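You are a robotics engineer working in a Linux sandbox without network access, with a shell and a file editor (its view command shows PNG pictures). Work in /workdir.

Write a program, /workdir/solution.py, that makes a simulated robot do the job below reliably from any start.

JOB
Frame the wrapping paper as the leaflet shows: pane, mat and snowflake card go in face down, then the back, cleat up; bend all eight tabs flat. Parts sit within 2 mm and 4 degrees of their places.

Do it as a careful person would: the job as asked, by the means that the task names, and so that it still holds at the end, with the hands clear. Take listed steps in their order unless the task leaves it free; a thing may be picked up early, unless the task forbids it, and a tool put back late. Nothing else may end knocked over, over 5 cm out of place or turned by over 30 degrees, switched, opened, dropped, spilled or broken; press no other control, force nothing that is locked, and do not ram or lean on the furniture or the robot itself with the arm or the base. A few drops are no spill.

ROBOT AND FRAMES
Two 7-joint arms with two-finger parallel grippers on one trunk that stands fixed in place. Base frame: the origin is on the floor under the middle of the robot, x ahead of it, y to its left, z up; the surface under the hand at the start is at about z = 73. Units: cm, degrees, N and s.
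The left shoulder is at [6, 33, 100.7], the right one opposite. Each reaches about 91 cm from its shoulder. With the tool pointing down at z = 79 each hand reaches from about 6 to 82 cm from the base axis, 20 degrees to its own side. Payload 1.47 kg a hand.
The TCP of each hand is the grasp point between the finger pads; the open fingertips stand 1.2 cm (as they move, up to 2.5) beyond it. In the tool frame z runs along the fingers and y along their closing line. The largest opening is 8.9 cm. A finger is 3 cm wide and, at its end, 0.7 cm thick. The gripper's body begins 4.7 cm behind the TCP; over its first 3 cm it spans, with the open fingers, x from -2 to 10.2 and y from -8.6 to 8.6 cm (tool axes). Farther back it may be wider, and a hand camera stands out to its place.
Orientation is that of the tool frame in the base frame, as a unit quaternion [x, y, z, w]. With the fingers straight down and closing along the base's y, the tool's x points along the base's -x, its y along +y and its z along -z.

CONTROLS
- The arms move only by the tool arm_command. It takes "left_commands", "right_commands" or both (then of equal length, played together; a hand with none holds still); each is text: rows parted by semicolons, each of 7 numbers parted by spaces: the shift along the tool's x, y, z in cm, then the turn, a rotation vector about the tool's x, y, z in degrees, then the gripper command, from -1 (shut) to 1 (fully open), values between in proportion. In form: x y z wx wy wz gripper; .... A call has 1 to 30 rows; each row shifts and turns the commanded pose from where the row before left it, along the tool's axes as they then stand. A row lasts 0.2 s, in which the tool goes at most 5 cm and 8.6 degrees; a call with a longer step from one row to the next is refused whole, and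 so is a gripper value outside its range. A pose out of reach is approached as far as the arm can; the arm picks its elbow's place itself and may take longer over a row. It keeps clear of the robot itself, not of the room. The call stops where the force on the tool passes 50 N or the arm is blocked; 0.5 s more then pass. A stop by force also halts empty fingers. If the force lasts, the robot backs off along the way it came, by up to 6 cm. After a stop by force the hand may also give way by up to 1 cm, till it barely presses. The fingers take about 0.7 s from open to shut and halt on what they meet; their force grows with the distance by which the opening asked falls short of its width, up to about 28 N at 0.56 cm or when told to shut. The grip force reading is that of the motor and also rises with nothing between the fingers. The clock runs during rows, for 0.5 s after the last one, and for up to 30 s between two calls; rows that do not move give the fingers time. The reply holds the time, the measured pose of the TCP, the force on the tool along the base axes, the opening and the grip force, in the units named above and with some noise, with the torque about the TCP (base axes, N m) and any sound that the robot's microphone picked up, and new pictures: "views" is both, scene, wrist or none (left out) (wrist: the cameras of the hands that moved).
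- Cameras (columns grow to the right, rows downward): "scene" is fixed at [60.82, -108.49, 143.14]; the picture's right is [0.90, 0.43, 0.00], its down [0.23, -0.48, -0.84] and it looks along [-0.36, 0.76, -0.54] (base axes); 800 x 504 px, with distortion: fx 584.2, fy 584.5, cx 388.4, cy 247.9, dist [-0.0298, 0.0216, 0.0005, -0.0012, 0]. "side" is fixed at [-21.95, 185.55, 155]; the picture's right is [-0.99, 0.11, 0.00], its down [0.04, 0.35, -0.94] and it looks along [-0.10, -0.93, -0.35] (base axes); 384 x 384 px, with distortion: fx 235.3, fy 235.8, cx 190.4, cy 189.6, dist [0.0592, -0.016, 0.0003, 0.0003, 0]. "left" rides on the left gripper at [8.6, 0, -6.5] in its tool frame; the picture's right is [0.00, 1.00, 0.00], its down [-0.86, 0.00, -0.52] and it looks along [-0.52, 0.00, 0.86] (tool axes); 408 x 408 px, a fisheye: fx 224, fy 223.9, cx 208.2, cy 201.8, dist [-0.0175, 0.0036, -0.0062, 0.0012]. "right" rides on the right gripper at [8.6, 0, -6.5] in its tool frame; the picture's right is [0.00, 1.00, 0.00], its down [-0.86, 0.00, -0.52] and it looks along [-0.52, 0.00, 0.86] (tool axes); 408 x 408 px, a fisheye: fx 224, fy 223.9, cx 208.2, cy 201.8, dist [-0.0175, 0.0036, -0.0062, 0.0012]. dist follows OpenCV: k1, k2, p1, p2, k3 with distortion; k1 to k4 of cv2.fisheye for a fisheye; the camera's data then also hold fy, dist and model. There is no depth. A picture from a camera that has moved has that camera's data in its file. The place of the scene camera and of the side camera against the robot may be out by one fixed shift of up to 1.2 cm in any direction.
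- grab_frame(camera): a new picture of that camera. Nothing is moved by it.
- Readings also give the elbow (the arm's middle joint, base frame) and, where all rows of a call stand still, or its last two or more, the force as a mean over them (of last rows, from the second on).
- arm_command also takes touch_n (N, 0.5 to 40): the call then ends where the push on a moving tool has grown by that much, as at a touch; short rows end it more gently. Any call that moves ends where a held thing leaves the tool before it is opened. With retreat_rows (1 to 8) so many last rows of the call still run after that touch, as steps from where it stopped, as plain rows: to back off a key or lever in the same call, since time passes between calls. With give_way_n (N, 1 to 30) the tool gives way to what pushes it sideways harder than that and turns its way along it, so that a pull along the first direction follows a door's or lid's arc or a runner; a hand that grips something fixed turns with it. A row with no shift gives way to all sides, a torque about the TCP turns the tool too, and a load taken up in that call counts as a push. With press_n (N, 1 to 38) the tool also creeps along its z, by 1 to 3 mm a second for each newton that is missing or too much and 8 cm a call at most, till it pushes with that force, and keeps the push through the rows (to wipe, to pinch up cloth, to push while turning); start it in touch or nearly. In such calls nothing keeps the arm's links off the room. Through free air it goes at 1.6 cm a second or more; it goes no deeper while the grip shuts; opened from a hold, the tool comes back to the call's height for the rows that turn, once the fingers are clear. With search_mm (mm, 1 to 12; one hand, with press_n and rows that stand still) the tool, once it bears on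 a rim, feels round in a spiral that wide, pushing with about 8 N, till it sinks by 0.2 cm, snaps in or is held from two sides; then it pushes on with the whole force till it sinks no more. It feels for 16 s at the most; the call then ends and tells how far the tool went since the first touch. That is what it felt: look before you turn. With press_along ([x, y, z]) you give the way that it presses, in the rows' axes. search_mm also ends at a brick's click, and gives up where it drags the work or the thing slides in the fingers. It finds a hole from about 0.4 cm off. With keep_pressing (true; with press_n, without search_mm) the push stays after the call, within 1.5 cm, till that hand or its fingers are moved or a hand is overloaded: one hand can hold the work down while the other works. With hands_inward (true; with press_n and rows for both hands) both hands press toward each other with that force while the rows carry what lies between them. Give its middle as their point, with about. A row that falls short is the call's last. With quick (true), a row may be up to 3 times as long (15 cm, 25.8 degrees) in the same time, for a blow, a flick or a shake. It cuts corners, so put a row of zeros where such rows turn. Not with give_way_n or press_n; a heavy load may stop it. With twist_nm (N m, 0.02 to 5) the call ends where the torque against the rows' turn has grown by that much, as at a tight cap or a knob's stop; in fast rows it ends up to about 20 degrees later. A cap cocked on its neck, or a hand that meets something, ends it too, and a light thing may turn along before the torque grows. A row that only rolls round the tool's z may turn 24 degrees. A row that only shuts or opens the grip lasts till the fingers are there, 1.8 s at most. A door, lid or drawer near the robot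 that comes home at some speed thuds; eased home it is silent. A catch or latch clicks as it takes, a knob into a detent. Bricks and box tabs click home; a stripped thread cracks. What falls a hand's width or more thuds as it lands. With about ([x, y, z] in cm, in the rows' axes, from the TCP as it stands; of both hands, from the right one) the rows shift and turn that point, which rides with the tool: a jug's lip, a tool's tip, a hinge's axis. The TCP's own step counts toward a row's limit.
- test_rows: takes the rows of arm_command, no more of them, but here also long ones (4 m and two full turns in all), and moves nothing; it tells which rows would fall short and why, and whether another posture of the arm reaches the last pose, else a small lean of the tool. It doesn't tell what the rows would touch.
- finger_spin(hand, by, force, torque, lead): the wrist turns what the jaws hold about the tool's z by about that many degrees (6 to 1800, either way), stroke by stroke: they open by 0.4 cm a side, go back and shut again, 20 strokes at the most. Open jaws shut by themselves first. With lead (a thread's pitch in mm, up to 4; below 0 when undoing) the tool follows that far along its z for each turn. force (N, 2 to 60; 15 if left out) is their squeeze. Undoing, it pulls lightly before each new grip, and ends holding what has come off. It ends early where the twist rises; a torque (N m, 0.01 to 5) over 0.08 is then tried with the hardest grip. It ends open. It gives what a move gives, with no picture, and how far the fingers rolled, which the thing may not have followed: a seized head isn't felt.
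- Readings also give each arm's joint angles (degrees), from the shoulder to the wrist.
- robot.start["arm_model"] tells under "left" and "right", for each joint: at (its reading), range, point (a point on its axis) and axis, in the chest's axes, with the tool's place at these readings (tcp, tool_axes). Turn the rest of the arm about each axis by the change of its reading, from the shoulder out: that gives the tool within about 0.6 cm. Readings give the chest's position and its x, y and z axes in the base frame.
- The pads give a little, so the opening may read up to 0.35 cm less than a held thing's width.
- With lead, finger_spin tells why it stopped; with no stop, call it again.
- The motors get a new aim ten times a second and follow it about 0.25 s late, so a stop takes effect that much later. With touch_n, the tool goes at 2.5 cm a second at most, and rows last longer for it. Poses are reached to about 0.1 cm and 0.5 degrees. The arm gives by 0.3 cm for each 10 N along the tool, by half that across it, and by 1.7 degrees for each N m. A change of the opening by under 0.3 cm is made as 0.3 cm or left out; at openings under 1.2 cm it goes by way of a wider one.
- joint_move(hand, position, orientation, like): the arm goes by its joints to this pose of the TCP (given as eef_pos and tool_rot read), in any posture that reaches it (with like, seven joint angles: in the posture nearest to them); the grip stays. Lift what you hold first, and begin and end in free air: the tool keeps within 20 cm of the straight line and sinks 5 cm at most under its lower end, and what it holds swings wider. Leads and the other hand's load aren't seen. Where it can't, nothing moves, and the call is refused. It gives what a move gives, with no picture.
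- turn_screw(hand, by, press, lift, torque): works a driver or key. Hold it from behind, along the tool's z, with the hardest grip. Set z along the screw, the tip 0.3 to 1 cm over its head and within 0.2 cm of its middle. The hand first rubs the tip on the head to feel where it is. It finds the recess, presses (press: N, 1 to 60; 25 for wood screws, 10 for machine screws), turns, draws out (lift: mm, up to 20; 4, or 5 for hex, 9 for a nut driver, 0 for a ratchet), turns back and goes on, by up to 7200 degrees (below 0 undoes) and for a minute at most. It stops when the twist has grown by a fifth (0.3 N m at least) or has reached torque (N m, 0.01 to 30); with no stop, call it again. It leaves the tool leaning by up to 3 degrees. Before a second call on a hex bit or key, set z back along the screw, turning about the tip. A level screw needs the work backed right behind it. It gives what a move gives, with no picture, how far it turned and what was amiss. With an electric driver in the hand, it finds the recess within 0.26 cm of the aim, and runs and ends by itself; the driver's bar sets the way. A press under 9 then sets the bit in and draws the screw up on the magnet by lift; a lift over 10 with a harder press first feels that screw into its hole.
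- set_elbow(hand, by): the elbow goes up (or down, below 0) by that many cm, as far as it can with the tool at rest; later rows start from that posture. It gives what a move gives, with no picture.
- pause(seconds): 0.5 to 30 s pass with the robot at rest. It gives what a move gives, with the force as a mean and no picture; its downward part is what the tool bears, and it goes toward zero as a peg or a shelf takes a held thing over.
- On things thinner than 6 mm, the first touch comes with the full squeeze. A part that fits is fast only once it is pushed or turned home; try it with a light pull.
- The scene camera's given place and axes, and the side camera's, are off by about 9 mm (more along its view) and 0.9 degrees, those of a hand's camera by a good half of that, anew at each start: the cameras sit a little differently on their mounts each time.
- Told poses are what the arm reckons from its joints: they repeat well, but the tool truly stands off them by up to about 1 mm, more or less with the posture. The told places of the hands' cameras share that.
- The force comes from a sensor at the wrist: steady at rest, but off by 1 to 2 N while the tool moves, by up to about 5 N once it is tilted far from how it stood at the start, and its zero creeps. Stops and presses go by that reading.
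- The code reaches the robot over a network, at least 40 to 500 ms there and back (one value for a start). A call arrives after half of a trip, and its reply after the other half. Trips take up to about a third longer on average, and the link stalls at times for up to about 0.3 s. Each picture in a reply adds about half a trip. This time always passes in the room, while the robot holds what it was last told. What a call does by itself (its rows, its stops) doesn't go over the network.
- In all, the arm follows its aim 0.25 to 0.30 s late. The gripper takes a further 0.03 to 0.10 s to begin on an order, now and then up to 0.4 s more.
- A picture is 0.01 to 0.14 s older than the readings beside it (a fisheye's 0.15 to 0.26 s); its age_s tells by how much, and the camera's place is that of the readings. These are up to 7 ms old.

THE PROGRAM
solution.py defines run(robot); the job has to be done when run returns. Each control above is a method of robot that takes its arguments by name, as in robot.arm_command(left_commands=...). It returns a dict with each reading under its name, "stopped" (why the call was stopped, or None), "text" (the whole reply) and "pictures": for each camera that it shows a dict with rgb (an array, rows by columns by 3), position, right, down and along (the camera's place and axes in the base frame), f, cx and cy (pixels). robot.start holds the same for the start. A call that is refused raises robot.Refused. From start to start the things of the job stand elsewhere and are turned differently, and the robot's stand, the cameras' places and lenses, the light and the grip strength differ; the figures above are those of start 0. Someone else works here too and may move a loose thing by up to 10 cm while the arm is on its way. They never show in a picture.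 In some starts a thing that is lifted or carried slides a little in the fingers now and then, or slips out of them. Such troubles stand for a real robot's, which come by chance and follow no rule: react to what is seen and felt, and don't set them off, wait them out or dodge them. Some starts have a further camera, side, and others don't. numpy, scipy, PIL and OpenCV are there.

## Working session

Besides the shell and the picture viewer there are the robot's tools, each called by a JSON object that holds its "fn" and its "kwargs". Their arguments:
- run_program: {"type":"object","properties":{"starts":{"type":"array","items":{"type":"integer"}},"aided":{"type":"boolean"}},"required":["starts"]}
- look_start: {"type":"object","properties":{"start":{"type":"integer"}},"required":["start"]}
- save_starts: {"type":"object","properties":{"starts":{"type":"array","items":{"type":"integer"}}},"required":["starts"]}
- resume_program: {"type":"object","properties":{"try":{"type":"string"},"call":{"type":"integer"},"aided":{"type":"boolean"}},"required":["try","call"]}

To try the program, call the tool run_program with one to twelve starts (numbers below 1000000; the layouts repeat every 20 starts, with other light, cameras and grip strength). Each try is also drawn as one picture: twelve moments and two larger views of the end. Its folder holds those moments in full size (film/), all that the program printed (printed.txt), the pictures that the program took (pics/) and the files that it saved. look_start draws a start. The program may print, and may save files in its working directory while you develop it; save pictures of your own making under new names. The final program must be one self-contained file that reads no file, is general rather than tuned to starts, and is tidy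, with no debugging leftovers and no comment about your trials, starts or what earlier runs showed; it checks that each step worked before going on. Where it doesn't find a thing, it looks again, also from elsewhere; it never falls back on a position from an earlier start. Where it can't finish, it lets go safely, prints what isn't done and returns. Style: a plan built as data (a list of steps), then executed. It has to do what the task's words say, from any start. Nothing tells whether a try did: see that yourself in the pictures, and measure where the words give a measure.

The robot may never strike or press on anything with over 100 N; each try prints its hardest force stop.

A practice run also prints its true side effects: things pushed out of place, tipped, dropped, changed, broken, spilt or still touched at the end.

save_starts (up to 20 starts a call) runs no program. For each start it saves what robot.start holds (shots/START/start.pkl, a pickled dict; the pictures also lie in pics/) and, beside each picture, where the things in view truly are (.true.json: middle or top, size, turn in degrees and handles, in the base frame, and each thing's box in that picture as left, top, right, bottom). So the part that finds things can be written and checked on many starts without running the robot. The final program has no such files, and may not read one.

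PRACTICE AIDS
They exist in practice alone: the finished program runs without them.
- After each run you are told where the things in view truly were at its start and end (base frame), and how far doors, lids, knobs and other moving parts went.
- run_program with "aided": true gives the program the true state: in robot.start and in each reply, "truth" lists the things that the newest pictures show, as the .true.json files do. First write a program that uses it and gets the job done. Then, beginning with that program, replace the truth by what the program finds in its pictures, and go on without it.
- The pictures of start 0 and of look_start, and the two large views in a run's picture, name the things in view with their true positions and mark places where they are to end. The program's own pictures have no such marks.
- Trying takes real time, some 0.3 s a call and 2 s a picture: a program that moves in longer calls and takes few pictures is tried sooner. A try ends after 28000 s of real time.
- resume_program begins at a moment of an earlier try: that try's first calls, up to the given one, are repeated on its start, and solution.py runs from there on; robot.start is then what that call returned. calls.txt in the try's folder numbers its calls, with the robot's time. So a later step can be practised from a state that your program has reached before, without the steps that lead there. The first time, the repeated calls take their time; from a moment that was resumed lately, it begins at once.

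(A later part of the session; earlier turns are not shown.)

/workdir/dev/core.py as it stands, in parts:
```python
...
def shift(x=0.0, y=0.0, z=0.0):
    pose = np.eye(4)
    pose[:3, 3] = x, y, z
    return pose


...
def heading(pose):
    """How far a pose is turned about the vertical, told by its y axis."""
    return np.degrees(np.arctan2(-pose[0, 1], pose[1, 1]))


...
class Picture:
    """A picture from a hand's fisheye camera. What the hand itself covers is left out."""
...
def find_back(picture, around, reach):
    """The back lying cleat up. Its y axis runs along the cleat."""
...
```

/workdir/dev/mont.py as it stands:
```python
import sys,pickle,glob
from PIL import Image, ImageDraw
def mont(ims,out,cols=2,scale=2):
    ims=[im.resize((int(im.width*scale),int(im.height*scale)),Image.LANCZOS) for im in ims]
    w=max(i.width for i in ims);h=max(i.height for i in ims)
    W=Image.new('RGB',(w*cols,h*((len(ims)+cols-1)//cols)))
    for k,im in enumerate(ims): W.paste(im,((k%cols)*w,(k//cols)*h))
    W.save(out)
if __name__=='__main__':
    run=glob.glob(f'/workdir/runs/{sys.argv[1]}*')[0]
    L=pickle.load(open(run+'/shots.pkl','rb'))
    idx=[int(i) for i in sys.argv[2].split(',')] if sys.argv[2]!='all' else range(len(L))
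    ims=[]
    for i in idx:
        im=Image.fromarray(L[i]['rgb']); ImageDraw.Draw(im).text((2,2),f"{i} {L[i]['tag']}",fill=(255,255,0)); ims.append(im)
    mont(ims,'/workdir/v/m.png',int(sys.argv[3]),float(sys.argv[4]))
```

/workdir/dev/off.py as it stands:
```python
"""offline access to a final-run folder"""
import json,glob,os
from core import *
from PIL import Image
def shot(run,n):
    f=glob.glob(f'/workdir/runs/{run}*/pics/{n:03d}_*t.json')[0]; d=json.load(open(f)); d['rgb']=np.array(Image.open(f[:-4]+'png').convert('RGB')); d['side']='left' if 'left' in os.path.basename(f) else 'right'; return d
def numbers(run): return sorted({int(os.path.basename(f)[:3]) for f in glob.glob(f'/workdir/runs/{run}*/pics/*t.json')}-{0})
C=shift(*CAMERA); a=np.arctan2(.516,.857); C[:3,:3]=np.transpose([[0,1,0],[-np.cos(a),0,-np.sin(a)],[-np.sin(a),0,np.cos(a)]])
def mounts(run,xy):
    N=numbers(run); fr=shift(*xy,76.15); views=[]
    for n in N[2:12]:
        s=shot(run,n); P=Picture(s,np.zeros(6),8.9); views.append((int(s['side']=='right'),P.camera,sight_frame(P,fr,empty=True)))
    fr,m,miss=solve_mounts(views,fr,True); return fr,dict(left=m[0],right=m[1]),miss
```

{"fn": "run_program", "kwargs": {"starts": [8011,8106,8215,8314,8416,8517]}}

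```text
start 8011: the program ran to its end; ended at 787 s after 354 calls; force stops 0; side effects: none; picture: runs/031_start8011/film.png
truly, at the start (base frame, cm): clear pane middle [55.3, 30.0, 81.5], turned -90.0 degrees; green window mat middle [70.3, 30.0, 81.5], turned -90.0 degrees; snowflake paper card middle [72.3, -16.0, 81.5], turned -90.0 degrees; cleated frame back middle [59.7, -23.8, 74.7], turned 163.0 degrees; peppermint box middle [48.0, 58.0, 74.4], turned -180.0 degrees; lower right white frame tab middle [58.8, -0.4, 76.7], turned to 95.0 degrees (shut 0.0, open 100.0); upper right white frame tab middle [66.0, -0.4, 76.7], turned to 95.0 degrees (shut 0.0, open 100.0); white picture frame middle [62.4, 7.0, 75.0], turned -90.0 degrees; lower left white frame tab middle [58.8, 14.4, 76.7], turned to 95.0 degrees (shut 0.0, open 100.0)
truly, at the end (base frame, cm): green window mat middle [63.0, 6.9, 75.3], turned -90.0 degrees; snowflake paper card middle [63.0, 7.1, 75.6], turned -90.0 degrees; cleated frame back middle [62.9, 7.0, 76.6], turned -90.0 degrees; peppermint box middle [48.0, 58.0, 74.4], turned -180.0 degrees
truly, parts that move: lower right white frame tab turns from 0 (shut) to 100 (open) degrees: 95 at the start, -0 to 95 on the way, -0 at the end; upper right white frame tab turns from 0 (shut) to 100 (open) degrees: 95 at the start, -0 to 95 on the way, -0 at the end; lower left white frame tab turns from 0 (shut) to 100 (open) degrees: 95 at the start, -0 to 95 on the way, -0 at the end; upper left white frame tab turns from 0 (shut) to 100 (open) degrees: 95 at the start, -0 to 95 on the way, -0 at the end; near right white frame tab turns from 0 (shut) to 100 (open) degrees: 95 at the start, -0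 to 95 on the way, -0 at the end; far right white frame tab turns from 0 (shut) to 100 (open) degrees: 95 at the start, -0 to 95 on the way, -0 at the end; far left white frame tab turns from 0 (shut) to 100 (open) degrees: 95 at the start, -0 to 95 on the way, -0 at the end; near left white frame tab turns from 0 (shut) to 100 (open) degrees: 95 at the start, -0 to 95 on the way, -0 at the end
Done: all four parts lie in the frame and the eight tabs are flat.

start 8106: the program ran to its end; ended at 712 s after 356 calls; force stops 0; side effects: none; picture: runs/031_start8106/film.png
truly, at the start (base frame, cm): clear pane middle [35.3, 25.0, 81.5], turned -90.0 degrees; green window mat middle [50.3, 25.0, 81.5], turned -90.0 degrees; snowflake paper card middle [52.3, -21.0, 81.5], turned -90.0 degrees; cleated frame back middle [34.4, -25.4, 74.7], turned -161.0 degrees; upper left white frame tab middle [46.0, 9.4, 76.7], turned to 95.0 degrees (shut 0.0, open 100.0); lower left white frame tab middle [38.8, 9.4, 76.7], turned to 95.0 degrees (shut 0.0, open 100.0); near left white frame tab middle [35.0, 5.6, 76.7], turned to 95.0 degrees (shut 0.0, open 100.0); white picture frame middle [42.4, 2.0, 75.0], turned -90.0 degrees; near right white frame tab middle [35.0, -1.6, 76.7], turned to 95.0 degrees (shut 0.0, open 100.0); upper right white frame tab middle [46.0, -5.4, 76.7], turned to 95.0 degrees (shut 0.0, open 100.0); picture project board middle [50.4, 2.0, 75.1], turned -90.0 degrees; lower right white frame tab middle [38.8, -5.4, 76.7], turned to 95.0 degrees (shut 0.0, open 100.0); picture leaflet middle [67.5, 2.0, 87.2], turned -90.0 degrees
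truly, at the end (base frame, cm): clear pane middle [42.7, 2.0, 75.0], turned -90.0 degrees; green window mat middle [42.8, 2.1, 75.3], turned -90.0 degrees; snowflake paper card middle [42.7, 2.1, 75.6], turned -90.0 degrees; cleated frame back middle [42.7, 2.0, 76.6], turned -90.0 degrees; peppermint box middle [28.0, 53.0, 74.4], turned -180.0 degrees; shirt gift box middle [50.2, 51.5, 74.7], turned -90.0 degrees; folded green t-shirt middle [53.3, 51.6, 74.4], turned -90.0 degrees; lower right white frame tab middle [39.0, -4.8, 76.1], turned to -0.0 degrees (shut 0.0, open 100.0); upper right white frame tab middle [46.2, -4.8, 76.1], turned to -0.0 degrees (shut 0.0, open 100.0); far left white frame tab middle [49.4, 5.6, 76.2], turned to 0.9 degrees (shut 0.0, open 100.0); near right white frame tab middle [35.8, -1.6, 76.1], turned to -0.0 degrees (shut 0.0, open 100.0); white picture frame middle [42.6, 2.0, 75.0], turned -90.0 degrees
truly, parts that move: upper left white frame tab turns from 0 (shut) to 100 (open) degrees: 95 at the start, -0 to 95 on the way, -0 at the end; lower left white frame tab turns from 0 (shut) to 100 (open) degrees: 95 at the start, -0 to 95 on the way, -0 at the end; near left white frame tab turns from 0 (shut) to 100 (open) degrees: 95 at the start, -0 to 95 on the way, -0 at the end; near right white frame tab turns from 0 (shut) to 100 (open) degrees: 95 at the start, -0 to 95 on the way, -0 at the end; upper right white frame tab turns from 0 (shut) to 100 (open) degrees: 95 at the start, -0 to 95 on the way, -0 at the end; lower right white frame tab turns from 0 (shut) to 100 (open) degrees: 95 at the start, -0 to 95 on the way, -0 at the end; far right white frame tab turns from 0 (shut) to 100 (open) degrees: 95 at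 the start, 0.7 to 95 on the way, 0.7 at the end; far left white frame tab turns from 0 (shut) to 100 (open) degrees: 95 at the start, 0.9 to 95 on the way, 0.9 at the end
Done: all four parts lie in the frame and the eight tabs are flat.

start 8215: the program ran to its end; ended at 697 s after 351 calls; force stops 0; side effects: none; picture: runs/031_start8215/film.png
truly, at the start (base frame, cm): clear pane middle [50.3, 15.0, 81.5], turned -90.0 degrees; green window mat middle [65.3, 15.0, 81.5], turned -90.0 degrees; snowflake paper card middle [67.3, -31.0, 81.5], turned -90.0 degrees; cleated frame back middle [53.6, -27.7, 74.7], turned -96.0 degrees; white picture frame middle [57.4, -8.0, 75.0], turned -90.0 degrees; picture project board middle [65.4, -8.0, 75.1], turned -90.0 degrees; peppermint box middle [43.0, 43.0, 74.4], turned -180.0 degrees
truly, at the end (base frame, cm): clear pane middle [57.8, -7.8, 75.0], turned -90.0 degrees; green window mat middle [57.8, -8.0, 75.3], turned -90.0 degrees; snowflake paper card middle [57.8, -7.9, 75.6], turned -90.0 degrees; cleated frame back middle [57.8, -7.9, 76.6], turned -89.0 degrees; peppermint box middle [43.0, 43.0, 74.4], turned -180.0 degrees; lower right white frame tab middle [54.1, -14.7, 76.1], turned to -0.0 degrees (shut 0.0, open 100.0); near right white frame tab middle [50.9, -11.6, 76.1], turned to -0.0 degrees (shut 0.0, open 100.0); shirt gift box middle [65.2, 41.5, 74.7], turned -90.0 degrees; upper right white frame tab middle [61.3, -14.7, 76.1], turned to -0.0 degrees (shut 0.0, open 100.0); near left white frame tab middle [50.9, -4.4, 76.1], turned to -0.0 degrees (shut 0.0, open 100.0); folded green t-shirt middle [68.3, 41.6, 74.4], turned -90.0 degrees
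truly, parts that move: lower right white frame tab turns from 0 (shut) to 100 (open) degrees: 95 at the start, -0 to 95 on the way, -0 at the end; upper right white frame tab turns from 0 (shut) to 100 (open) degrees: 95 at the start, -0 to 95 on the way, -0 at the end; far right white frame tab turns from 0 (shut) to 100 (open) degrees: 95 at the start, 0 to 95 on the way, 0 at the end; upper left white frame tab turns from 0 (shut) to 100 (open) degrees: 95 at the start, -0 to 95 on the way, -0 at the end; far left white frame tab turns from 0 (shut) to 100 (open) degrees: 95 at the start, -0 to 95 on the way, -0 at the end; lower left white frame tab turns from 0 (shut) to 100 (open) degrees: 95 at the start, -0 to 95 on the way, -0 at the end; near left white frame tab turns from 0 (shut) to 100 (open) degrees: 95 at the start, -0 to 95 on the way, -0 at the end; near right white frame tab turns from 0 (shut) to 100 (open) degrees: 95 at the start, -0 to 95 on the way, -0 at the end
Done: all four parts lie in the frame and the eight tabs are flat.

start 8314: the program ran to its end; ended at 725 s after 349 calls; force stops 0; side effects: none; picture: runs/031_start8314/film.png
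truly, at the start (base frame, cm): clear pane middle [40.3, 30.0, 81.5], turned -90.0 degrees; green window mat middle [55.3, 30.0, 81.5], turned -90.0 degrees; snowflake paper card middle [57.3, -16.0, 81.5], turned -90.0 degrees; cleated frame back middle [41.9, -20.1, 74.7], turned 38.0 degrees; white picture frame middle [47.4, 7.0, 75.0], turned -90.0 degrees; picture project board middle [55.4, 7.0, 75.1], turned -90.0 degrees; picture leaflet middle [72.5, 7.0, 87.2], turned -90.0 degrees
truly, at the end (base frame, cm): clear pane middle [47.8, 7.0, 75.0], turned -90.0 degrees; green window mat middle [47.8, 7.0, 75.3], turned -90.0 degrees; snowflake paper card middle [47.8, 6.9, 75.6], turned -90.0 degrees; cleated frame back middle [47.6, 7.0, 76.6], turned 90.0 degrees; peppermint box middle [33.0, 58.0, 74.4], turned -180.0 degrees; far left white frame tab middle [54.5, 10.5, 76.1], turned to 0.8 degrees (shut 0.0, open 100.0); white picture frame middle [47.7, 6.9, 75.0], turned -90.0 degrees; shirt gift box middle [55.2, 56.5, 74.7], turned -90.0 degrees; near right white frame tab middle [40.9, 3.3, 76.1], turned to -0.0 degrees (shut 0.0, open 100.0); folded green t-shirt middle [58.3, 56.6, 74.4], turned -90.0 degrees
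truly, parts that move: upper right white frame tab turns from 0 (shut) to 100 (open) degrees: 95 at the start, -0 to 95 on the way, -0 at the end; near right white frame tab turns from 0 (shut) to 100 (open) degrees: 95 at the start, -0 to 95 on the way, -0 at the end; lower right white frame tab turns from 0 (shut) to 100 (open) degrees: 95 at the start, -0 to 95 on the way, -0 at the end; upper left white frame tab turns from 0 (shut) to 100 (open) degrees: 95 at the start, -0 to 95 on the way, -0 at the end; far right white frame tab turns from 0 (shut) to 100 (open) degrees: 95 at the start, 0 to 95 on the way, 0 at the end; far left white frame tab turns from 0 (shut) to 100 (open) degrees: 95 at the start, 0.8 to 95 on the way, 0.8 at the end; lower left white frame tab turns from 0 (shut) to 100 (open) degrees: 95 at the start, -0 to 95 on the way, -0 at the end; near left white frame tab turns from 0 (shut) to 100 (open) degrees: 95 at the start, -0 to 95 on the way, -0 at the end
Done: all four parts lie in the frame and the eight tabs are flat.

start 8416: the program ran to its end; ended at 618 s after 346 calls; force stops 0; side effects: none; picture: runs/031_start8416/film.png
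truly, at the start (base frame, cm): clear pane middle [40.3, 30.0, 81.5], turned -90.0 degrees; green window mat middle [55.3, 30.0, 81.5], turned -90.0 degrees; snowflake paper card middle [57.3, -16.0, 81.5], turned -90.0 degrees; cleated frame back middle [46.3, -24.7, 74.7], turned -78.0 degrees; lower left white frame tab middle [43.8, 14.4, 76.7], turned to 95.0 degrees (shut 0.0, open 100.0); white picture frame middle [47.4, 7.0, 75.0], turned -90.0 degrees; picture project board middle [55.4, 7.0, 75.1], turned -90.0 degrees; picture leaflet middle [72.5, 7.0, 87.2], turned -90.0 degrees; shirt gift box middle [55.2, 56.5, 74.7], turned -90.0 degrees; folded green t-shirt middle [58.3, 56.6, 74.4], turned -90.0 degrees; peppermint box middle [33.0, 58.0, 74.4], turned -180.0 degrees
truly, at the end (base frame, cm): clear pane middle [47.9, 7.0, 75.0], turned -90.0 degrees; green window mat middle [47.9, 6.9, 75.3], turned -90.0 degrees; snowflake paper card middle [47.8, 7.0, 75.6], turned -90.0 degrees; cleated frame back middle [47.8, 7.0, 76.6], turned -90.0 degrees; peppermint box middle [33.0, 58.0, 74.4], turned -180.0 degrees; far left white frame tab middle [54.6, 10.6, 76.2], turned to 1.1 degrees (shut 0.0, open 100.0); white picture frame middle [47.8, 7.0, 75.0], turned -90.0 degrees; shirt gift box middle [55.2, 56.5, 74.7], turned -90.0 degrees; near right white frame tab middle [41.0, 3.4, 76.1], turned to -0.0 degrees (shut 0.0, open 100.0); folded green t-shirt middle [58.3, 56.6, 74.4], turned -90.0 degrees
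truly, parts that move: lower left white frame tab turns from 0 (shut) to 100 (open) degrees: 95 at the start, -0 to 95 on the way, -0 at the end; lower right white frame tab turns from 0 (shut) to 100 (open) degrees: 95 at the start, -0 to 95 on the way, -0 at the end; upper left white frame tab turns from 0 (shut) to 100 (open) degrees: 95 at the start, -0 to 95 on the way, -0 at the end; upper right white frame tab turns from 0 (shut) to 100 (open) degrees: 95 at the start, -0 to 95 on the way, -0 at the end; far left white frame tab turns from 0 (shut) to 100 (open) degrees: 95 at the start, 1.1 to 95 on the way, 1.1 at the end; far right white frame tab turns from 0 (shut) to 100 (open) degrees: 95 at the start, 0 to 95 on the way, -0 at the end; near right white frame tab turns from 0 (shut) to 100 (open) degrees: 95 at the start, -0 to 95 on the way, -0 at the end; near left white frame tab turns from 0 (shut) to 100 (open) degrees: 95 at the start, -0 to 95 on the way, -0 at the end
Done: all four parts lie in the frame and the eight tabs are flat.

start 8517: the program ran to its end; ended at 666 s after 374 calls; force stops 0; side effects: none; picture: runs/031_start8517/film.png
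truly, at the start (base frame, cm): clear pane middle [50.3, 20.0, 81.5], turned -90.0 degrees; green window mat middle [65.3, 20.0, 81.5], turned -90.0 degrees; snowflake paper card middle [67.3, -26.0, 81.5], turned -90.0 degrees; cleated frame back middle [45.5, -22.5, 74.7], turned -175.0 degrees; peppermint box middle [43.0, 48.0, 74.4], turned -180.0 degrees; shirt gift box middle [65.2, 46.5, 74.7], turned -90.0 degrees; folded green t-shirt middle [68.3, 46.6, 74.4], turned -90.0 degrees; white picture frame middle [57.4, -3.0, 75.0], turned -90.0 degrees
truly, at the end (base frame, cm): clear pane middle [57.9, -2.8, 75.0], turned -90.0 degrees; green window mat middle [57.9, -2.7, 75.3], turned -90.0 degrees; snowflake paper card middle [57.8, -2.9, 75.6], turned -90.0 degrees; cleated frame back middle [57.8, -2.8, 76.6], turned -90.0 degrees; peppermint box middle [43.0, 48.0, 74.4], turned -180.0 degrees; lower right white frame tab middle [54.1, -9.6, 76.1], turned to -0.0 degrees (shut 0.0, open 100.0); near right white frame tab middle [51.0, -6.4, 76.1], turned to -0.0 degrees (shut 0.0, open 100.0); shirt gift box middle [65.2, 46.5, 74.7], turned -90.0 degrees
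truly, parts that move: upper right white frame tab turns from 0 (shut) to 100 (open) degrees: 95 at the start, -0 to 95 on the way, -0 at the end; near right white frame tab turns from 0 (shut) to 100 (open) degrees: 95 at the start, -0 to 95 on the way, -0 at the end; lower right white frame tab turns from 0 (shut) to 100 (open) degrees: 95 at the start, -0 to 95 on the way, -0 at the end; upper left white frame tab turns from 0 (shut) to 100 (open) degrees: 95 at the start, -0 to 95 on the way, -0 at the end; far right white frame tab turns from 0 (shut) to 100 (open) degrees: 95 at the start, 0 to 95 on the way, -0 at the end; far left white frame tab turns from 0 (shut) to 100 (open) degrees: 95 at the start, -0 to 95 on the way, -0 at the end; lower left white frame tab turns from 0 (shut) to 100 (open) degrees: 95 at the start, -0 to 95 on the way, -0 at the end; near left white frame tab turns from 0 (shut) to 100 (open) degrees: 95 at the start, -0 to 95 on the way, -0 at the end
Could not take the back: the fingers did not get the back
Done: all four parts lie in the frame and the eight tabs are flat.
```

```bash
cd /workdir/dev; cat > t31.py <<'P'
from off import *
from mont import mont
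run='031_start8517'; fr,m,miss=mounts(run,(57.4,-3)); ims=[]
for n in numbers(run):
    s=shot(run,n)
    if 240<n<305 and s['side']=='right' and s['position'][2]>92:
        P=Picture(s,m['right'],8.9); p=find_back(P,shift(*P.camera[:2,3],74.05),(18,18))
        print(n,np.round(s['position'],1),None if p is None else (p[:3,3].round(2),round(heading(p),1))); ims.append(Image.fromarray(s['rgb']))
mont(ims[-4:],'/workdir/v/m.png',4,1)
P
python3 t31.py
```

```text
252 [ 51.3 -24.8 108.2] (array([ 45.36, -22.47,  74.05]), np.float64(94.5))
256 [ 52.  -21.9  97.4] (array([ 45.45, -22.59,  74.05]), np.float64(94.5))
272 [ 51.2 -24.8 108.2] (array([ 55.24, -20.85,  74.05]), np.float64(93.5))
276 [ 61.7 -20.4  97.4] (array([ 55.29, -20.98,  74.05]), np.float64(93.5))
```

View /workdir/v/m.png

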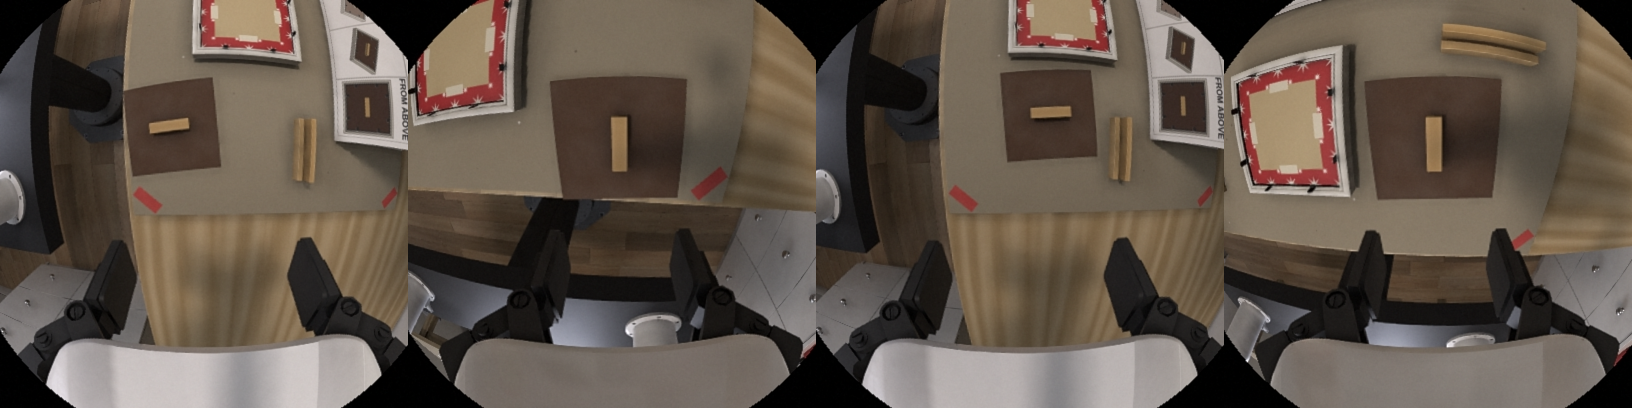

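```bash
cd /workdir && cmp solution.py dev/final_v3.py && echo same && wc -l solution.py && ls runs | tail -5
```

```text
same
970 solution.py
031_start8106
031_start8215
031_start8314
031_start8416
031_start8517
```

{"fn": "run_program", "kwargs": {"starts": [9018,9119,9203,9309,9402,9505]}}

```text
start 9018: the program ran to its end; ended at 670 s after 350 calls; force stops 0; side effects: none; picture: runs/032_start9018/film.png
truly, at the start (base frame, cm): clear pane middle [50.3, 15.0, 81.5], turned -90.0 degrees; green window mat middle [65.3, 15.0, 81.5], turned -90.0 degrees; snowflake paper card middle [67.3, -31.0, 81.5], turned -90.0 degrees; cleated frame back middle [56.3, -33.1, 74.7], turned -172.0 degrees; white picture frame middle [57.4, -8.0, 75.0], turned -90.0 degrees; picture project board middle [65.4, -8.0, 75.1], turned -90.0 degrees; peppermint box middle [43.0, 43.0, 74.4], turned -180.0 degrees
truly, at the end (base frame, cm): clear pane middle [57.9, -7.9, 75.0], turned -90.0 degrees; green window mat middle [57.9, -7.9, 75.3], turned -90.0 degrees; snowflake paper card middle [57.9, -8.0, 75.6], turned -90.0 degrees; cleated frame back middle [57.9, -8.0, 76.6], turned -90.0 degrees; peppermint box middle [43.0, 43.0, 74.4], turned -180.0 degrees; lower right white frame tab middle [54.2, -14.7, 76.1], turned to -0.0 degrees (shut 0.0, open 100.0); near right white frame tab middle [51.0, -11.6, 76.1], turned to -0.0 degrees (shut 0.0, open 100.0); shirt gift box middle [65.2, 41.5, 74.7], turned -90.0 degrees; upper right white frame tab middle [61.4, -14.7, 76.1], turned to -0.0 degrees (shut 0.0, open 100.0); near left white frame tab middle [51.0, -4.4, 76.1], turned to -0.0 degrees (shut 0.0, open 100.0); folded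 green t-shirt middle [68.3, 41.6, 74.4], turned -90.0 degrees
truly, parts that move: upper right white frame tab turns from 0 (shut) to 100 (open) degrees: 95 at the start, -0 to 95 on the way, -0 at the end; lower right white frame tab turns from 0 (shut) to 100 (open) degrees: 95 at the start, -0 to 95 on the way, -0 at the end; far left white frame tab turns from 0 (shut) to 100 (open) degrees: 95 at the start, -0 to 95 on the way, -0 at the end; far right white frame tab turns from 0 (shut) to 100 (open) degrees: 95 at the start, 0 to 95 on the way, -0 at the end; upper left white frame tab turns from 0 (shut) to 100 (open) degrees: 95 at the start, -0 to 95 on the way, -0 at the end; near right white frame tab turns from 0 (shut) to 100 (open) degrees: 95 at the start, -0 to 95 on the way, -0 at the end; lower left white frame tab turns from 0 (shut) to 100 (open) degrees: 95 at the start, -0 to 95 on the way, -0 at the end; near left white frame tab turns from 0 (shut) to 100 (open) degrees: 95 at the start, -0 to 95 on the way, -0 at the end
Done: all four parts lie in the frame and the eight tabs are flat.

start 9119: the program ran to its end; ended at 683 s after 352 calls; force stops 0; side effects: none; picture: runs/032_start9119/film.png
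truly, at the start (base frame, cm): clear pane middle [45.3, 20.0, 81.5], turned -90.0 degrees; green window mat middle [60.3, 20.0, 81.5], turned -90.0 degrees; snowflake paper card middle [62.3, -26.0, 81.5], turned -90.0 degrees; cleated frame back middle [44.6, -30.5, 74.7], turned 150.0 degrees; lower left white frame tab middle [48.8, 4.4, 76.7], turned to 95.0 degrees (shut 0.0, open 100.0); lower right white frame tab middle [48.8, -10.4, 76.7], turned to 95.0 degrees (shut 0.0, open 100.0); upper right white frame tab middle [56.0, -10.4, 76.7], turned to 95.0 degrees (shut 0.0, open 100.0); upper left white frame tab middle [56.0, 4.4, 76.7], turned to 95.0 degrees (shut 0.0, open 100.0); white picture frame middle [52.4, -3.0, 75.0], turned -90.0 degrees; picture project board middle [60.4, -3.0, 75.1], turned -90.0 degrees; picture leaflet middle [77.5, -3.0, 87.2], turned -90.0 degrees
truly, at the end (base frame, cm): clear pane middle [52.9, -2.8, 75.0], turned -90.0 degrees; green window mat middle [52.9, -2.8, 75.3], turned -90.0 degrees; snowflake paper card middle [52.8, -2.8, 75.6], turned -90.0 degrees; cleated frame back middle [52.8, -2.9, 76.6], turned 90.0 degrees; peppermint box middle [38.0, 48.0, 74.4], turned -180.0 degrees; lower right white frame tab middle [49.2, -9.7, 76.1], turned to -0.0 degrees (shut 0.0, open 100.0); shirt gift box middle [60.2, 46.5, 74.7], turned -90.0 degrees; near right white frame tab middle [46.0, -6.5, 76.1], turned to -0.0 degrees (shut 0.0, open 100.0); folded green t-shirt middle [63.3, 46.6, 74.4], turned -90.0 degrees; upper right white frame tab middle [56.4, -9.6, 76.1], turned to -0.0 degrees (shut 0.0, open 100.0)
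truly, parts that move: lower left white frame tab turns from 0 (shut) to 100 (open) degrees: 95 at the start, -0 to 95 on the way, -0 at the end; lower right white frame tab turns from 0 (shut) to 100 (open) degrees: 95 at the start, -0 to 95 on the way, -0 at the end; upper right white frame tab turns from 0 (shut) to 100 (open) degrees: 95 at the start, -0 to 95 on the way, -0 at the end; upper left white frame tab turns from 0 (shut) to 100 (open) degrees: 95 at the start, -0 to 95 on the way, -0 at the end; near right white frame tab turns from 0 (shut) to 100 (open) degrees: 95 at the start, -0 to 95 on the way, -0 at the end; far left white frame tab turns from 0 (shut) to 100 (open) degrees: 95 at the start, 0.1 to 95 on the way, 0.1 at the end; far right white frame tab turns from 0 (shut) to 100 (open) degrees: 95 at the start, 0 to 95 on the way, -0 at the end; near left white frame tab turns from 0 (shut) to 100 (open) degrees: 95 at the start, -0 to 95 on the way, -0 at the end
Done: all four parts lie in the frame and the eight tabs are flat.

start 9203: the program ran to its end; ended at 661 s after 358 calls; force stops 0; side effects: none; picture: runs/032_start9203/film.png
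truly, at the start (base frame, cm): clear pane middle [40.3, 15.0, 81.5], turned -90.0 degrees; green window mat middle [55.3, 15.0, 81.5], turned -90.0 degrees; snowflake paper card middle [57.3, -31.0, 81.5], turned -90.0 degrees; cleated frame back middle [44.6, -29.3, 74.7], turned -152.0 degrees; white picture frame middle [47.4, -8.0, 75.0], turned -90.0 degrees; picture project board middle [55.4, -8.0, 75.1], turned -90.0 degrees; picture leaflet middle [72.5, -8.0, 87.2], turned -90.0 degrees
truly, at the end (base frame, cm): clear pane middle [47.7, -7.9, 75.0], turned -90.0 degrees; green window mat middle [47.7, -7.9, 75.3], turned -90.0 degrees; snowflake paper card middle [47.6, -8.0, 75.6], turned -90.0 degrees; cleated frame back middle [47.5, -7.9, 76.6], turned -90.0 degrees; peppermint box middle [33.0, 43.0, 74.4], turned -180.0 degrees; lower right white frame tab middle [44.0, -14.7, 76.1], turned to -0.0 degrees (shut 0.0, open 100.0); shirt gift box middle [55.2, 41.5, 74.7], turned -90.0 degrees; near right white frame tab middle [40.8, -11.6, 76.1], turned to -0.0 degrees (shut 0.0, open 100.0); upper right white frame tab middle [51.2, -14.7, 76.1], turned to -0.0 degrees (shut 0.0, open 100.0); folded green t-shirt middle [58.3, 41.6, 74.4], turned -90.0 degrees; far right white frame tab middle [54.4, -11.5, 76.1], turned to -0.0 degrees (shut 0.0, open 100.0); white picture frame middle [47.5, -7.9, 75.0], turned -90.0 degrees; near left white frame tab middle [40.7, -4.4, 76.1], turned to -0.0 degrees (shut 0.0, open 100.0)
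truly, parts that move: upper right white frame tab turns from 0 (shut) to 100 (open) degrees: 95 at the start, -0 to 95 on the way, -0 at the end; lower right white frame tab turns from 0 (shut) to 100 (open) degrees: 95 at the start, -0 to 95 on the way, -0 at the end; far right white frame tab turns from 0 (shut) to 100 (open) degrees: 95 at the start, 0 to 95 on the way, -0 at the end; far left white frame tab turns from 0 (shut) to 100 (open) degrees: 95 at the start, 0 to 95 on the way, 0 at the end; upper left white frame tab turns from 0 (shut) to 100 (open) degrees: 95 at the start, -0 to 95 on the way, -0 at the end; near right white frame tab turns from 0 (shut) to 100 (open) degrees: 95 at the start, -0 to 95 on the way, -0 at the end; near left white frame tab turns from 0 (shut) to 100 (open) degrees: 95 at the start, -0 to 95 on the way, -0 at the end; lower left white frame tab turns from 0 (shut) to 100 (open) degrees: 95 at the start, -0 to 95 on the way, -0 at the end
Done: all four parts lie in the frame and the eight tabs are flat.

start 9309: the program ran to its end; ended at 646 s after 372 calls; force stops 0; side effects: none; picture: runs/032_start9309/film.png
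truly, at the start (base frame, cm): clear pane middle [50.3, 35.0, 81.5], turned -90.0 degrees; green window mat middle [65.3, 35.0, 81.5], turned -90.0 degrees; snowflake paper card middle [67.3, -11.0, 81.5], turned -90.0 degrees; cleated frame back middle [54.9, -12.6, 74.7], turned -83.0 degrees; upper left white frame tab middle [61.0, 19.4, 76.7], turned to 95.0 degrees (shut 0.0, open 100.0); white picture frame middle [57.4, 12.0, 75.0], turned -90.0 degrees; lower right white frame tab middle [53.8, 4.6, 76.7], turned to 95.0 degrees (shut 0.0, open 100.0); upper right white frame tab middle [61.0, 4.6, 76.7], turned to 95.0 degrees (shut 0.0, open 100.0); picture project board middle [65.4, 12.0, 75.1], turned -90.0 degrees; picture leaflet middle [82.5, 12.0, 87.2], turned -90.0 degrees
truly, at the end (base frame, cm): clear pane middle [57.9, 12.1, 75.0], turned -90.0 degrees; green window mat middle [57.9, 12.1, 75.3], turned -90.0 degrees; snowflake paper card middle [57.9, 12.1, 75.6], turned -90.0 degrees; cleated frame back middle [57.9, 12.0, 76.6], turned -90.0 degrees; near right white frame tab middle [51.0, 8.5, 76.1], turned to -0.0 degrees (shut 0.0, open 100.0); white picture frame middle [57.8, 12.1, 75.0], turned -90.0 degrees; peppermint box middle [43.0, 63.0, 74.4], turned -180.0 degrees; lower right white frame tab middle [54.2, 5.3, 76.1], turned to -0.0 degrees (shut 0.0, open 100.0)
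truly, parts that move: upper left white frame tab turns from 0 (shut) to 100 (open) degrees: 95 at the start, -0 to 95 on the way, -0 at the end; lower right white frame tab turns from 0 (shut) to 100 (open) degrees: 95 at the start, -0 to 95 on the way, -0 at the end; upper right white frame tab turns from 0 (shut) to 100 (open) degrees: 95 at the start, -0 to 95 on the way, -0 at the end; far left white frame tab turns from 0 (shut) to 100 (open) degrees: 95 at the start, 0.1 to 95 on the way, 0.1 at the end; far right white frame tab turns from 0 (shut) to 100 (open) degrees: 95 at the start, -0 to 95 on the way, -0 at the end; lower left white frame tab turns from 0 (shut) to 100 (open) degrees: 95 at the start, -0 to 95 on the way, -0 at the end; near right white frame tab turns from 0 (shut) to 100 (open) degrees: 95 at the start, -0 to 95 on the way, -0 at the end; near left white frame tab turns from 0 (shut) to 100 (open) degrees: 95 at the start, -0 to 95 on the way, -0 at the end
Done: all four parts lie in the frame and the eight tabs are flat.

start 9402: the program ran to its end; ended at 658 s after 347 calls; force stops 0; side effects: none; picture: runs/032_start9402/film.png
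truly, at the start (base frame, cm): clear pane middle [45.3, 15.0, 81.5], turned -90.0 degrees; green window mat middle [60.3, 15.0, 81.5], turned -90.0 degrees; snowflake paper card middle [62.3, -31.0, 81.5], turned -90.0 degrees; cleated frame back middle [42.2, -36.0, 74.7], turned -170.0 degrees; lower left white frame tab middle [48.8, -0.6, 76.7], turned to 95.0 degrees (shut 0.0, open 100.0); white picture frame middle [52.4, -8.0, 75.0], turned -90.0 degrees; picture project board middle [60.4, -8.0, 75.1], turned -90.0 degrees; picture leaflet middle [77.5, -8.0, 87.2], turned -90.0 degrees; peppermint box middle [38.0, 43.0, 74.4], turned -180.0 degrees
truly, at the end (base frame, cm): clear pane middle [52.7, -7.8, 75.0], turned -90.0 degrees; green window mat middle [52.7, -7.7, 75.3], turned -90.0 degrees; snowflake paper card middle [52.6, -7.8, 75.6], turned -90.0 degrees; cleated frame back middle [52.6, -7.9, 76.6], turned -90.0 degrees; peppermint box middle [38.0, 43.0, 74.4], turned -180.0 degrees; lower right white frame tab middle [49.0, -14.6, 76.1], turned to -0.0 degrees (shut 0.0, open 100.0); near right white frame tab middle [45.8, -11.4, 76.1], turned to -0.0 degrees (shut 0.0, open 100.0); shirt gift box middle [60.2, 41.5, 74.7], turned -90.0 degrees; upper right white frame tab middle [56.2, -14.6, 76.1], turned to -0.0 degrees (shut 0.0, open 100.0); folded green t-shirt middle [63.3, 41.6, 74.4], turned -90.0 degrees; near left white frame tab middle [45.8, -4.2, 76.1], turned to -0.0 degrees (shut 0.0, open 100.0); far right white frame tab middle [59.4, -11.4, 76.1], turned to -0.0 degrees (shut 0.0, open 100.0); white picture frame middle [52.6, -7.8, 75.0], turned -90.0 degrees
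truly, parts that move: lower left white frame tab turns from 0 (shut) to 100 (open) degrees: 95 at the start, -0 to 95 on the way, -0 at the end; lower right white frame tab turns from 0 (shut) to 100 (open) degrees: 95 at the start, -0 to 95 on the way, -0 at the end; upper right white frame tab turns from 0 (shut) to 100 (open) degrees: 95 at the start, -0 to 95 on the way, -0 at the end; near right white frame tab turns from 0 (shut) to 100 (open) degrees: 95 at the start, -0 to 95 on the way, -0 at the end; far right white frame tab turns from 0 (shut) to 100 (open) degrees: 95 at the start, 0 to 95 on the way, -0 at the end; far left white frame tab turns from 0 (shut) to 100 (open) degrees: 95 at the start, 0 to 95 on the way, 0 at the end; upper left white frame tab turns from 0 (shut) to 100 (open) degrees: 95 at the start, -0 to 95 on the way, -0 at the end; near left white frame tab turns from 0 (shut) to 100 (open) degrees: 95 at the start, -0 to 95 on the way, -0 at the end
Done: all four parts lie in the frame and the eight tabs are flat.

start 9505: the program ran to its end; ended at 715 s after 350 calls; force stops 0; side effects: none; picture: runs/032_start9505/film.png
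truly, at the start (base frame, cm): clear pane middle [50.3, 30.0, 81.5], turned -90.0 degrees; green window mat middle [65.3, 30.0, 81.5], turned -90.0 degrees; snowflake paper card middle [67.3, -16.0, 81.5], turned -90.0 degrees; cleated frame back middle [47.7, -14.3, 74.7], turned -21.0 degrees; lower right white frame tab middle [53.8, -0.4, 76.7], turned to 95.0 degrees (shut 0.0, open 100.0); near right white frame tab middle [50.0, 3.4, 76.7], turned to 95.0 degrees (shut 0.0, open 100.0); near left white frame tab middle [50.0, 10.6, 76.7], turned to 95.0 degrees (shut 0.0, open 100.0); lower left white frame tab middle [53.8, 14.4, 76.7], turned to 95.0 degrees (shut 0.0, open 100.0); upper right white frame tab middle [61.0, -0.4, 76.7], turned to 95.0 degrees (shut 0.0, open 100.0); upper left white frame tab middle [61.0, 14.4, 76.7], turned to 95.0 degrees (shut 0.0, open 100.0); white picture frame middle [57.4, 7.0, 75.0], turned -90.0 degrees; far right white frame tab middle [64.8, 3.4, 76.7], turned to 95.0 degrees (shut 0.0, open 100.0); far left white frame tab middle [64.8, 10.6, 76.7], turned to 95.0 degrees (shut 0.0, open 100.0); picture project board middle [65.4, 7.0, 75.1], turned -90.0 degrees
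truly, at the end (base frame, cm): clear pane middle [57.8, 6.6, 75.0], turned -90.0 degrees; green window mat middle [57.8, 6.6, 75.3], turned -90.0 degrees; snowflake paper card middle [57.7, 6.4, 75.6], turned -90.0 degrees; cleated frame back middle [57.7, 6.5, 76.6], turned -90.0 degrees; lower left white frame tab middle [54.1, 13.3, 76.1], turned to -0.0 degrees (shut 0.0, open 100.0); peppermint box middle [43.0, 58.0, 74.4], turned -180.0 degrees; near left white frame tab middle [50.9, 10.1, 76.1], turned to -0.0 degrees (shut 0.0, open 100.0); upper left white frame tab middle [61.3, 13.3, 76.1], turned to -0.0 degrees (shut 0.0, open 100.0); near right white frame tab middle [50.9, 2.9, 76.1], turned to -0.0 degrees (shut 0.0, open 100.0)
truly, parts that move: lower right white frame tab turns from 0 (shut) to 100 (open) degrees: 95 at the start, -0 to 95 on the way, -0 at the end; near right white frame tab turns from 0 (shut) to 100 (open) degrees: 95 at the start, -0 to 95 on the way, -0 at the end; near left white frame tab turns from 0 (shut) to 100 (open) degrees: 95 at the start, -0 to 95 on the way, -0 at the end; lower left white frame tab turns from 0 (shut) to 100 (open) degrees: 95 at the start, -0 to 95 on the way, -0 at the end; upper right white frame tab turns from 0 (shut) to 100 (open) degrees: 95 at the start, -0 to 95 on the way, -0 at the end; upper left white frame tab turns from 0 (shut) to 100 (open) degrees: 95 at the start, -0 to 95 on the way, -0 at the end; far right white frame tab turns from 0 (shut) to 100 (open) degrees: 95 at the start, -0 to 95 on the way, -0 at the end; far left white frame tab turns from 0 (shut) to 100 (open) degrees: 95 at the start, 0 to 95 on the way, 0 at the end
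Done: all four parts lie in the frame and the eight tabs are flat.
```

```bash
cd /workdir && cmp solution.py dev/final_v3.py && echo same; for d in runs/031_* runs/032_*; do echo "== $d: $(wc -l < $d/calls.txt) calls, $(ls $d/pics/*.png | wc -l) pics"; cat $d/printed.txt; grep -i -c -E "thud|left the|slip|fell|dropped" $d/calls.txt; done; ls runs/032_start9309; head -5 runs/032_start9309/calls.txt | cut -c1-250
```

```text
same
== runs/031_start8011: 354 calls, 45 pics
Done: all four parts lie in the frame and the eight tabs are flat.
0
== runs/031_start8106: 356 calls, 45 pics
Done: all four parts lie in the frame and the eight tabs are flat.
0
== runs/031_start8215: 351 calls, 44 pics
Done: all four parts lie in the frame and the eight tabs are flat.
0
== runs/031_start8314: 349 calls, 44 pics
Done: all four parts lie in the frame and the eight tabs are flat.
0
== runs/031_start8416: 346 calls, 43 pics
Done: all four parts lie in the frame and the eight tabs are flat.
0
== runs/031_start8517: 374 calls, 47 pics
Could not take the back: the fingers did not get the back
Done: all four parts lie in the frame and the eight tabs are flat.
0
== runs/032_start9018: 350 calls, 44 pics
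Done: all four parts lie in the frame and the eight tabs are flat.
0
== runs/032_start9119: 352 calls, 44 pics
Done: all four parts lie in the frame and the eight tabs are flat.
0
== runs/032_start9203: 358 calls, 46 pics
Done: all four parts lie in the frame and the eight tabs are flat.
0
== runs/032_start9309: 372 calls, 49 pics
Done: all four parts lie in the frame and the eight tabs are flat.
0
== runs/032_start9402: 347 calls, 43 pics
Done: all four parts lie in the frame and the eight tabs are flat.
0
== runs/032_start9505: 350 calls, 44 pics
Done: all four parts lie in the frame and the eight tabs are flat.
0
calls.txt
film
film.png
pics
printed.txt
solution.py
1 0.8 s arm_command
2 1.6 s arm_command
3 3.7 s joint_move
4 6.0 s joint_move
5 8.1 s arm_command
```

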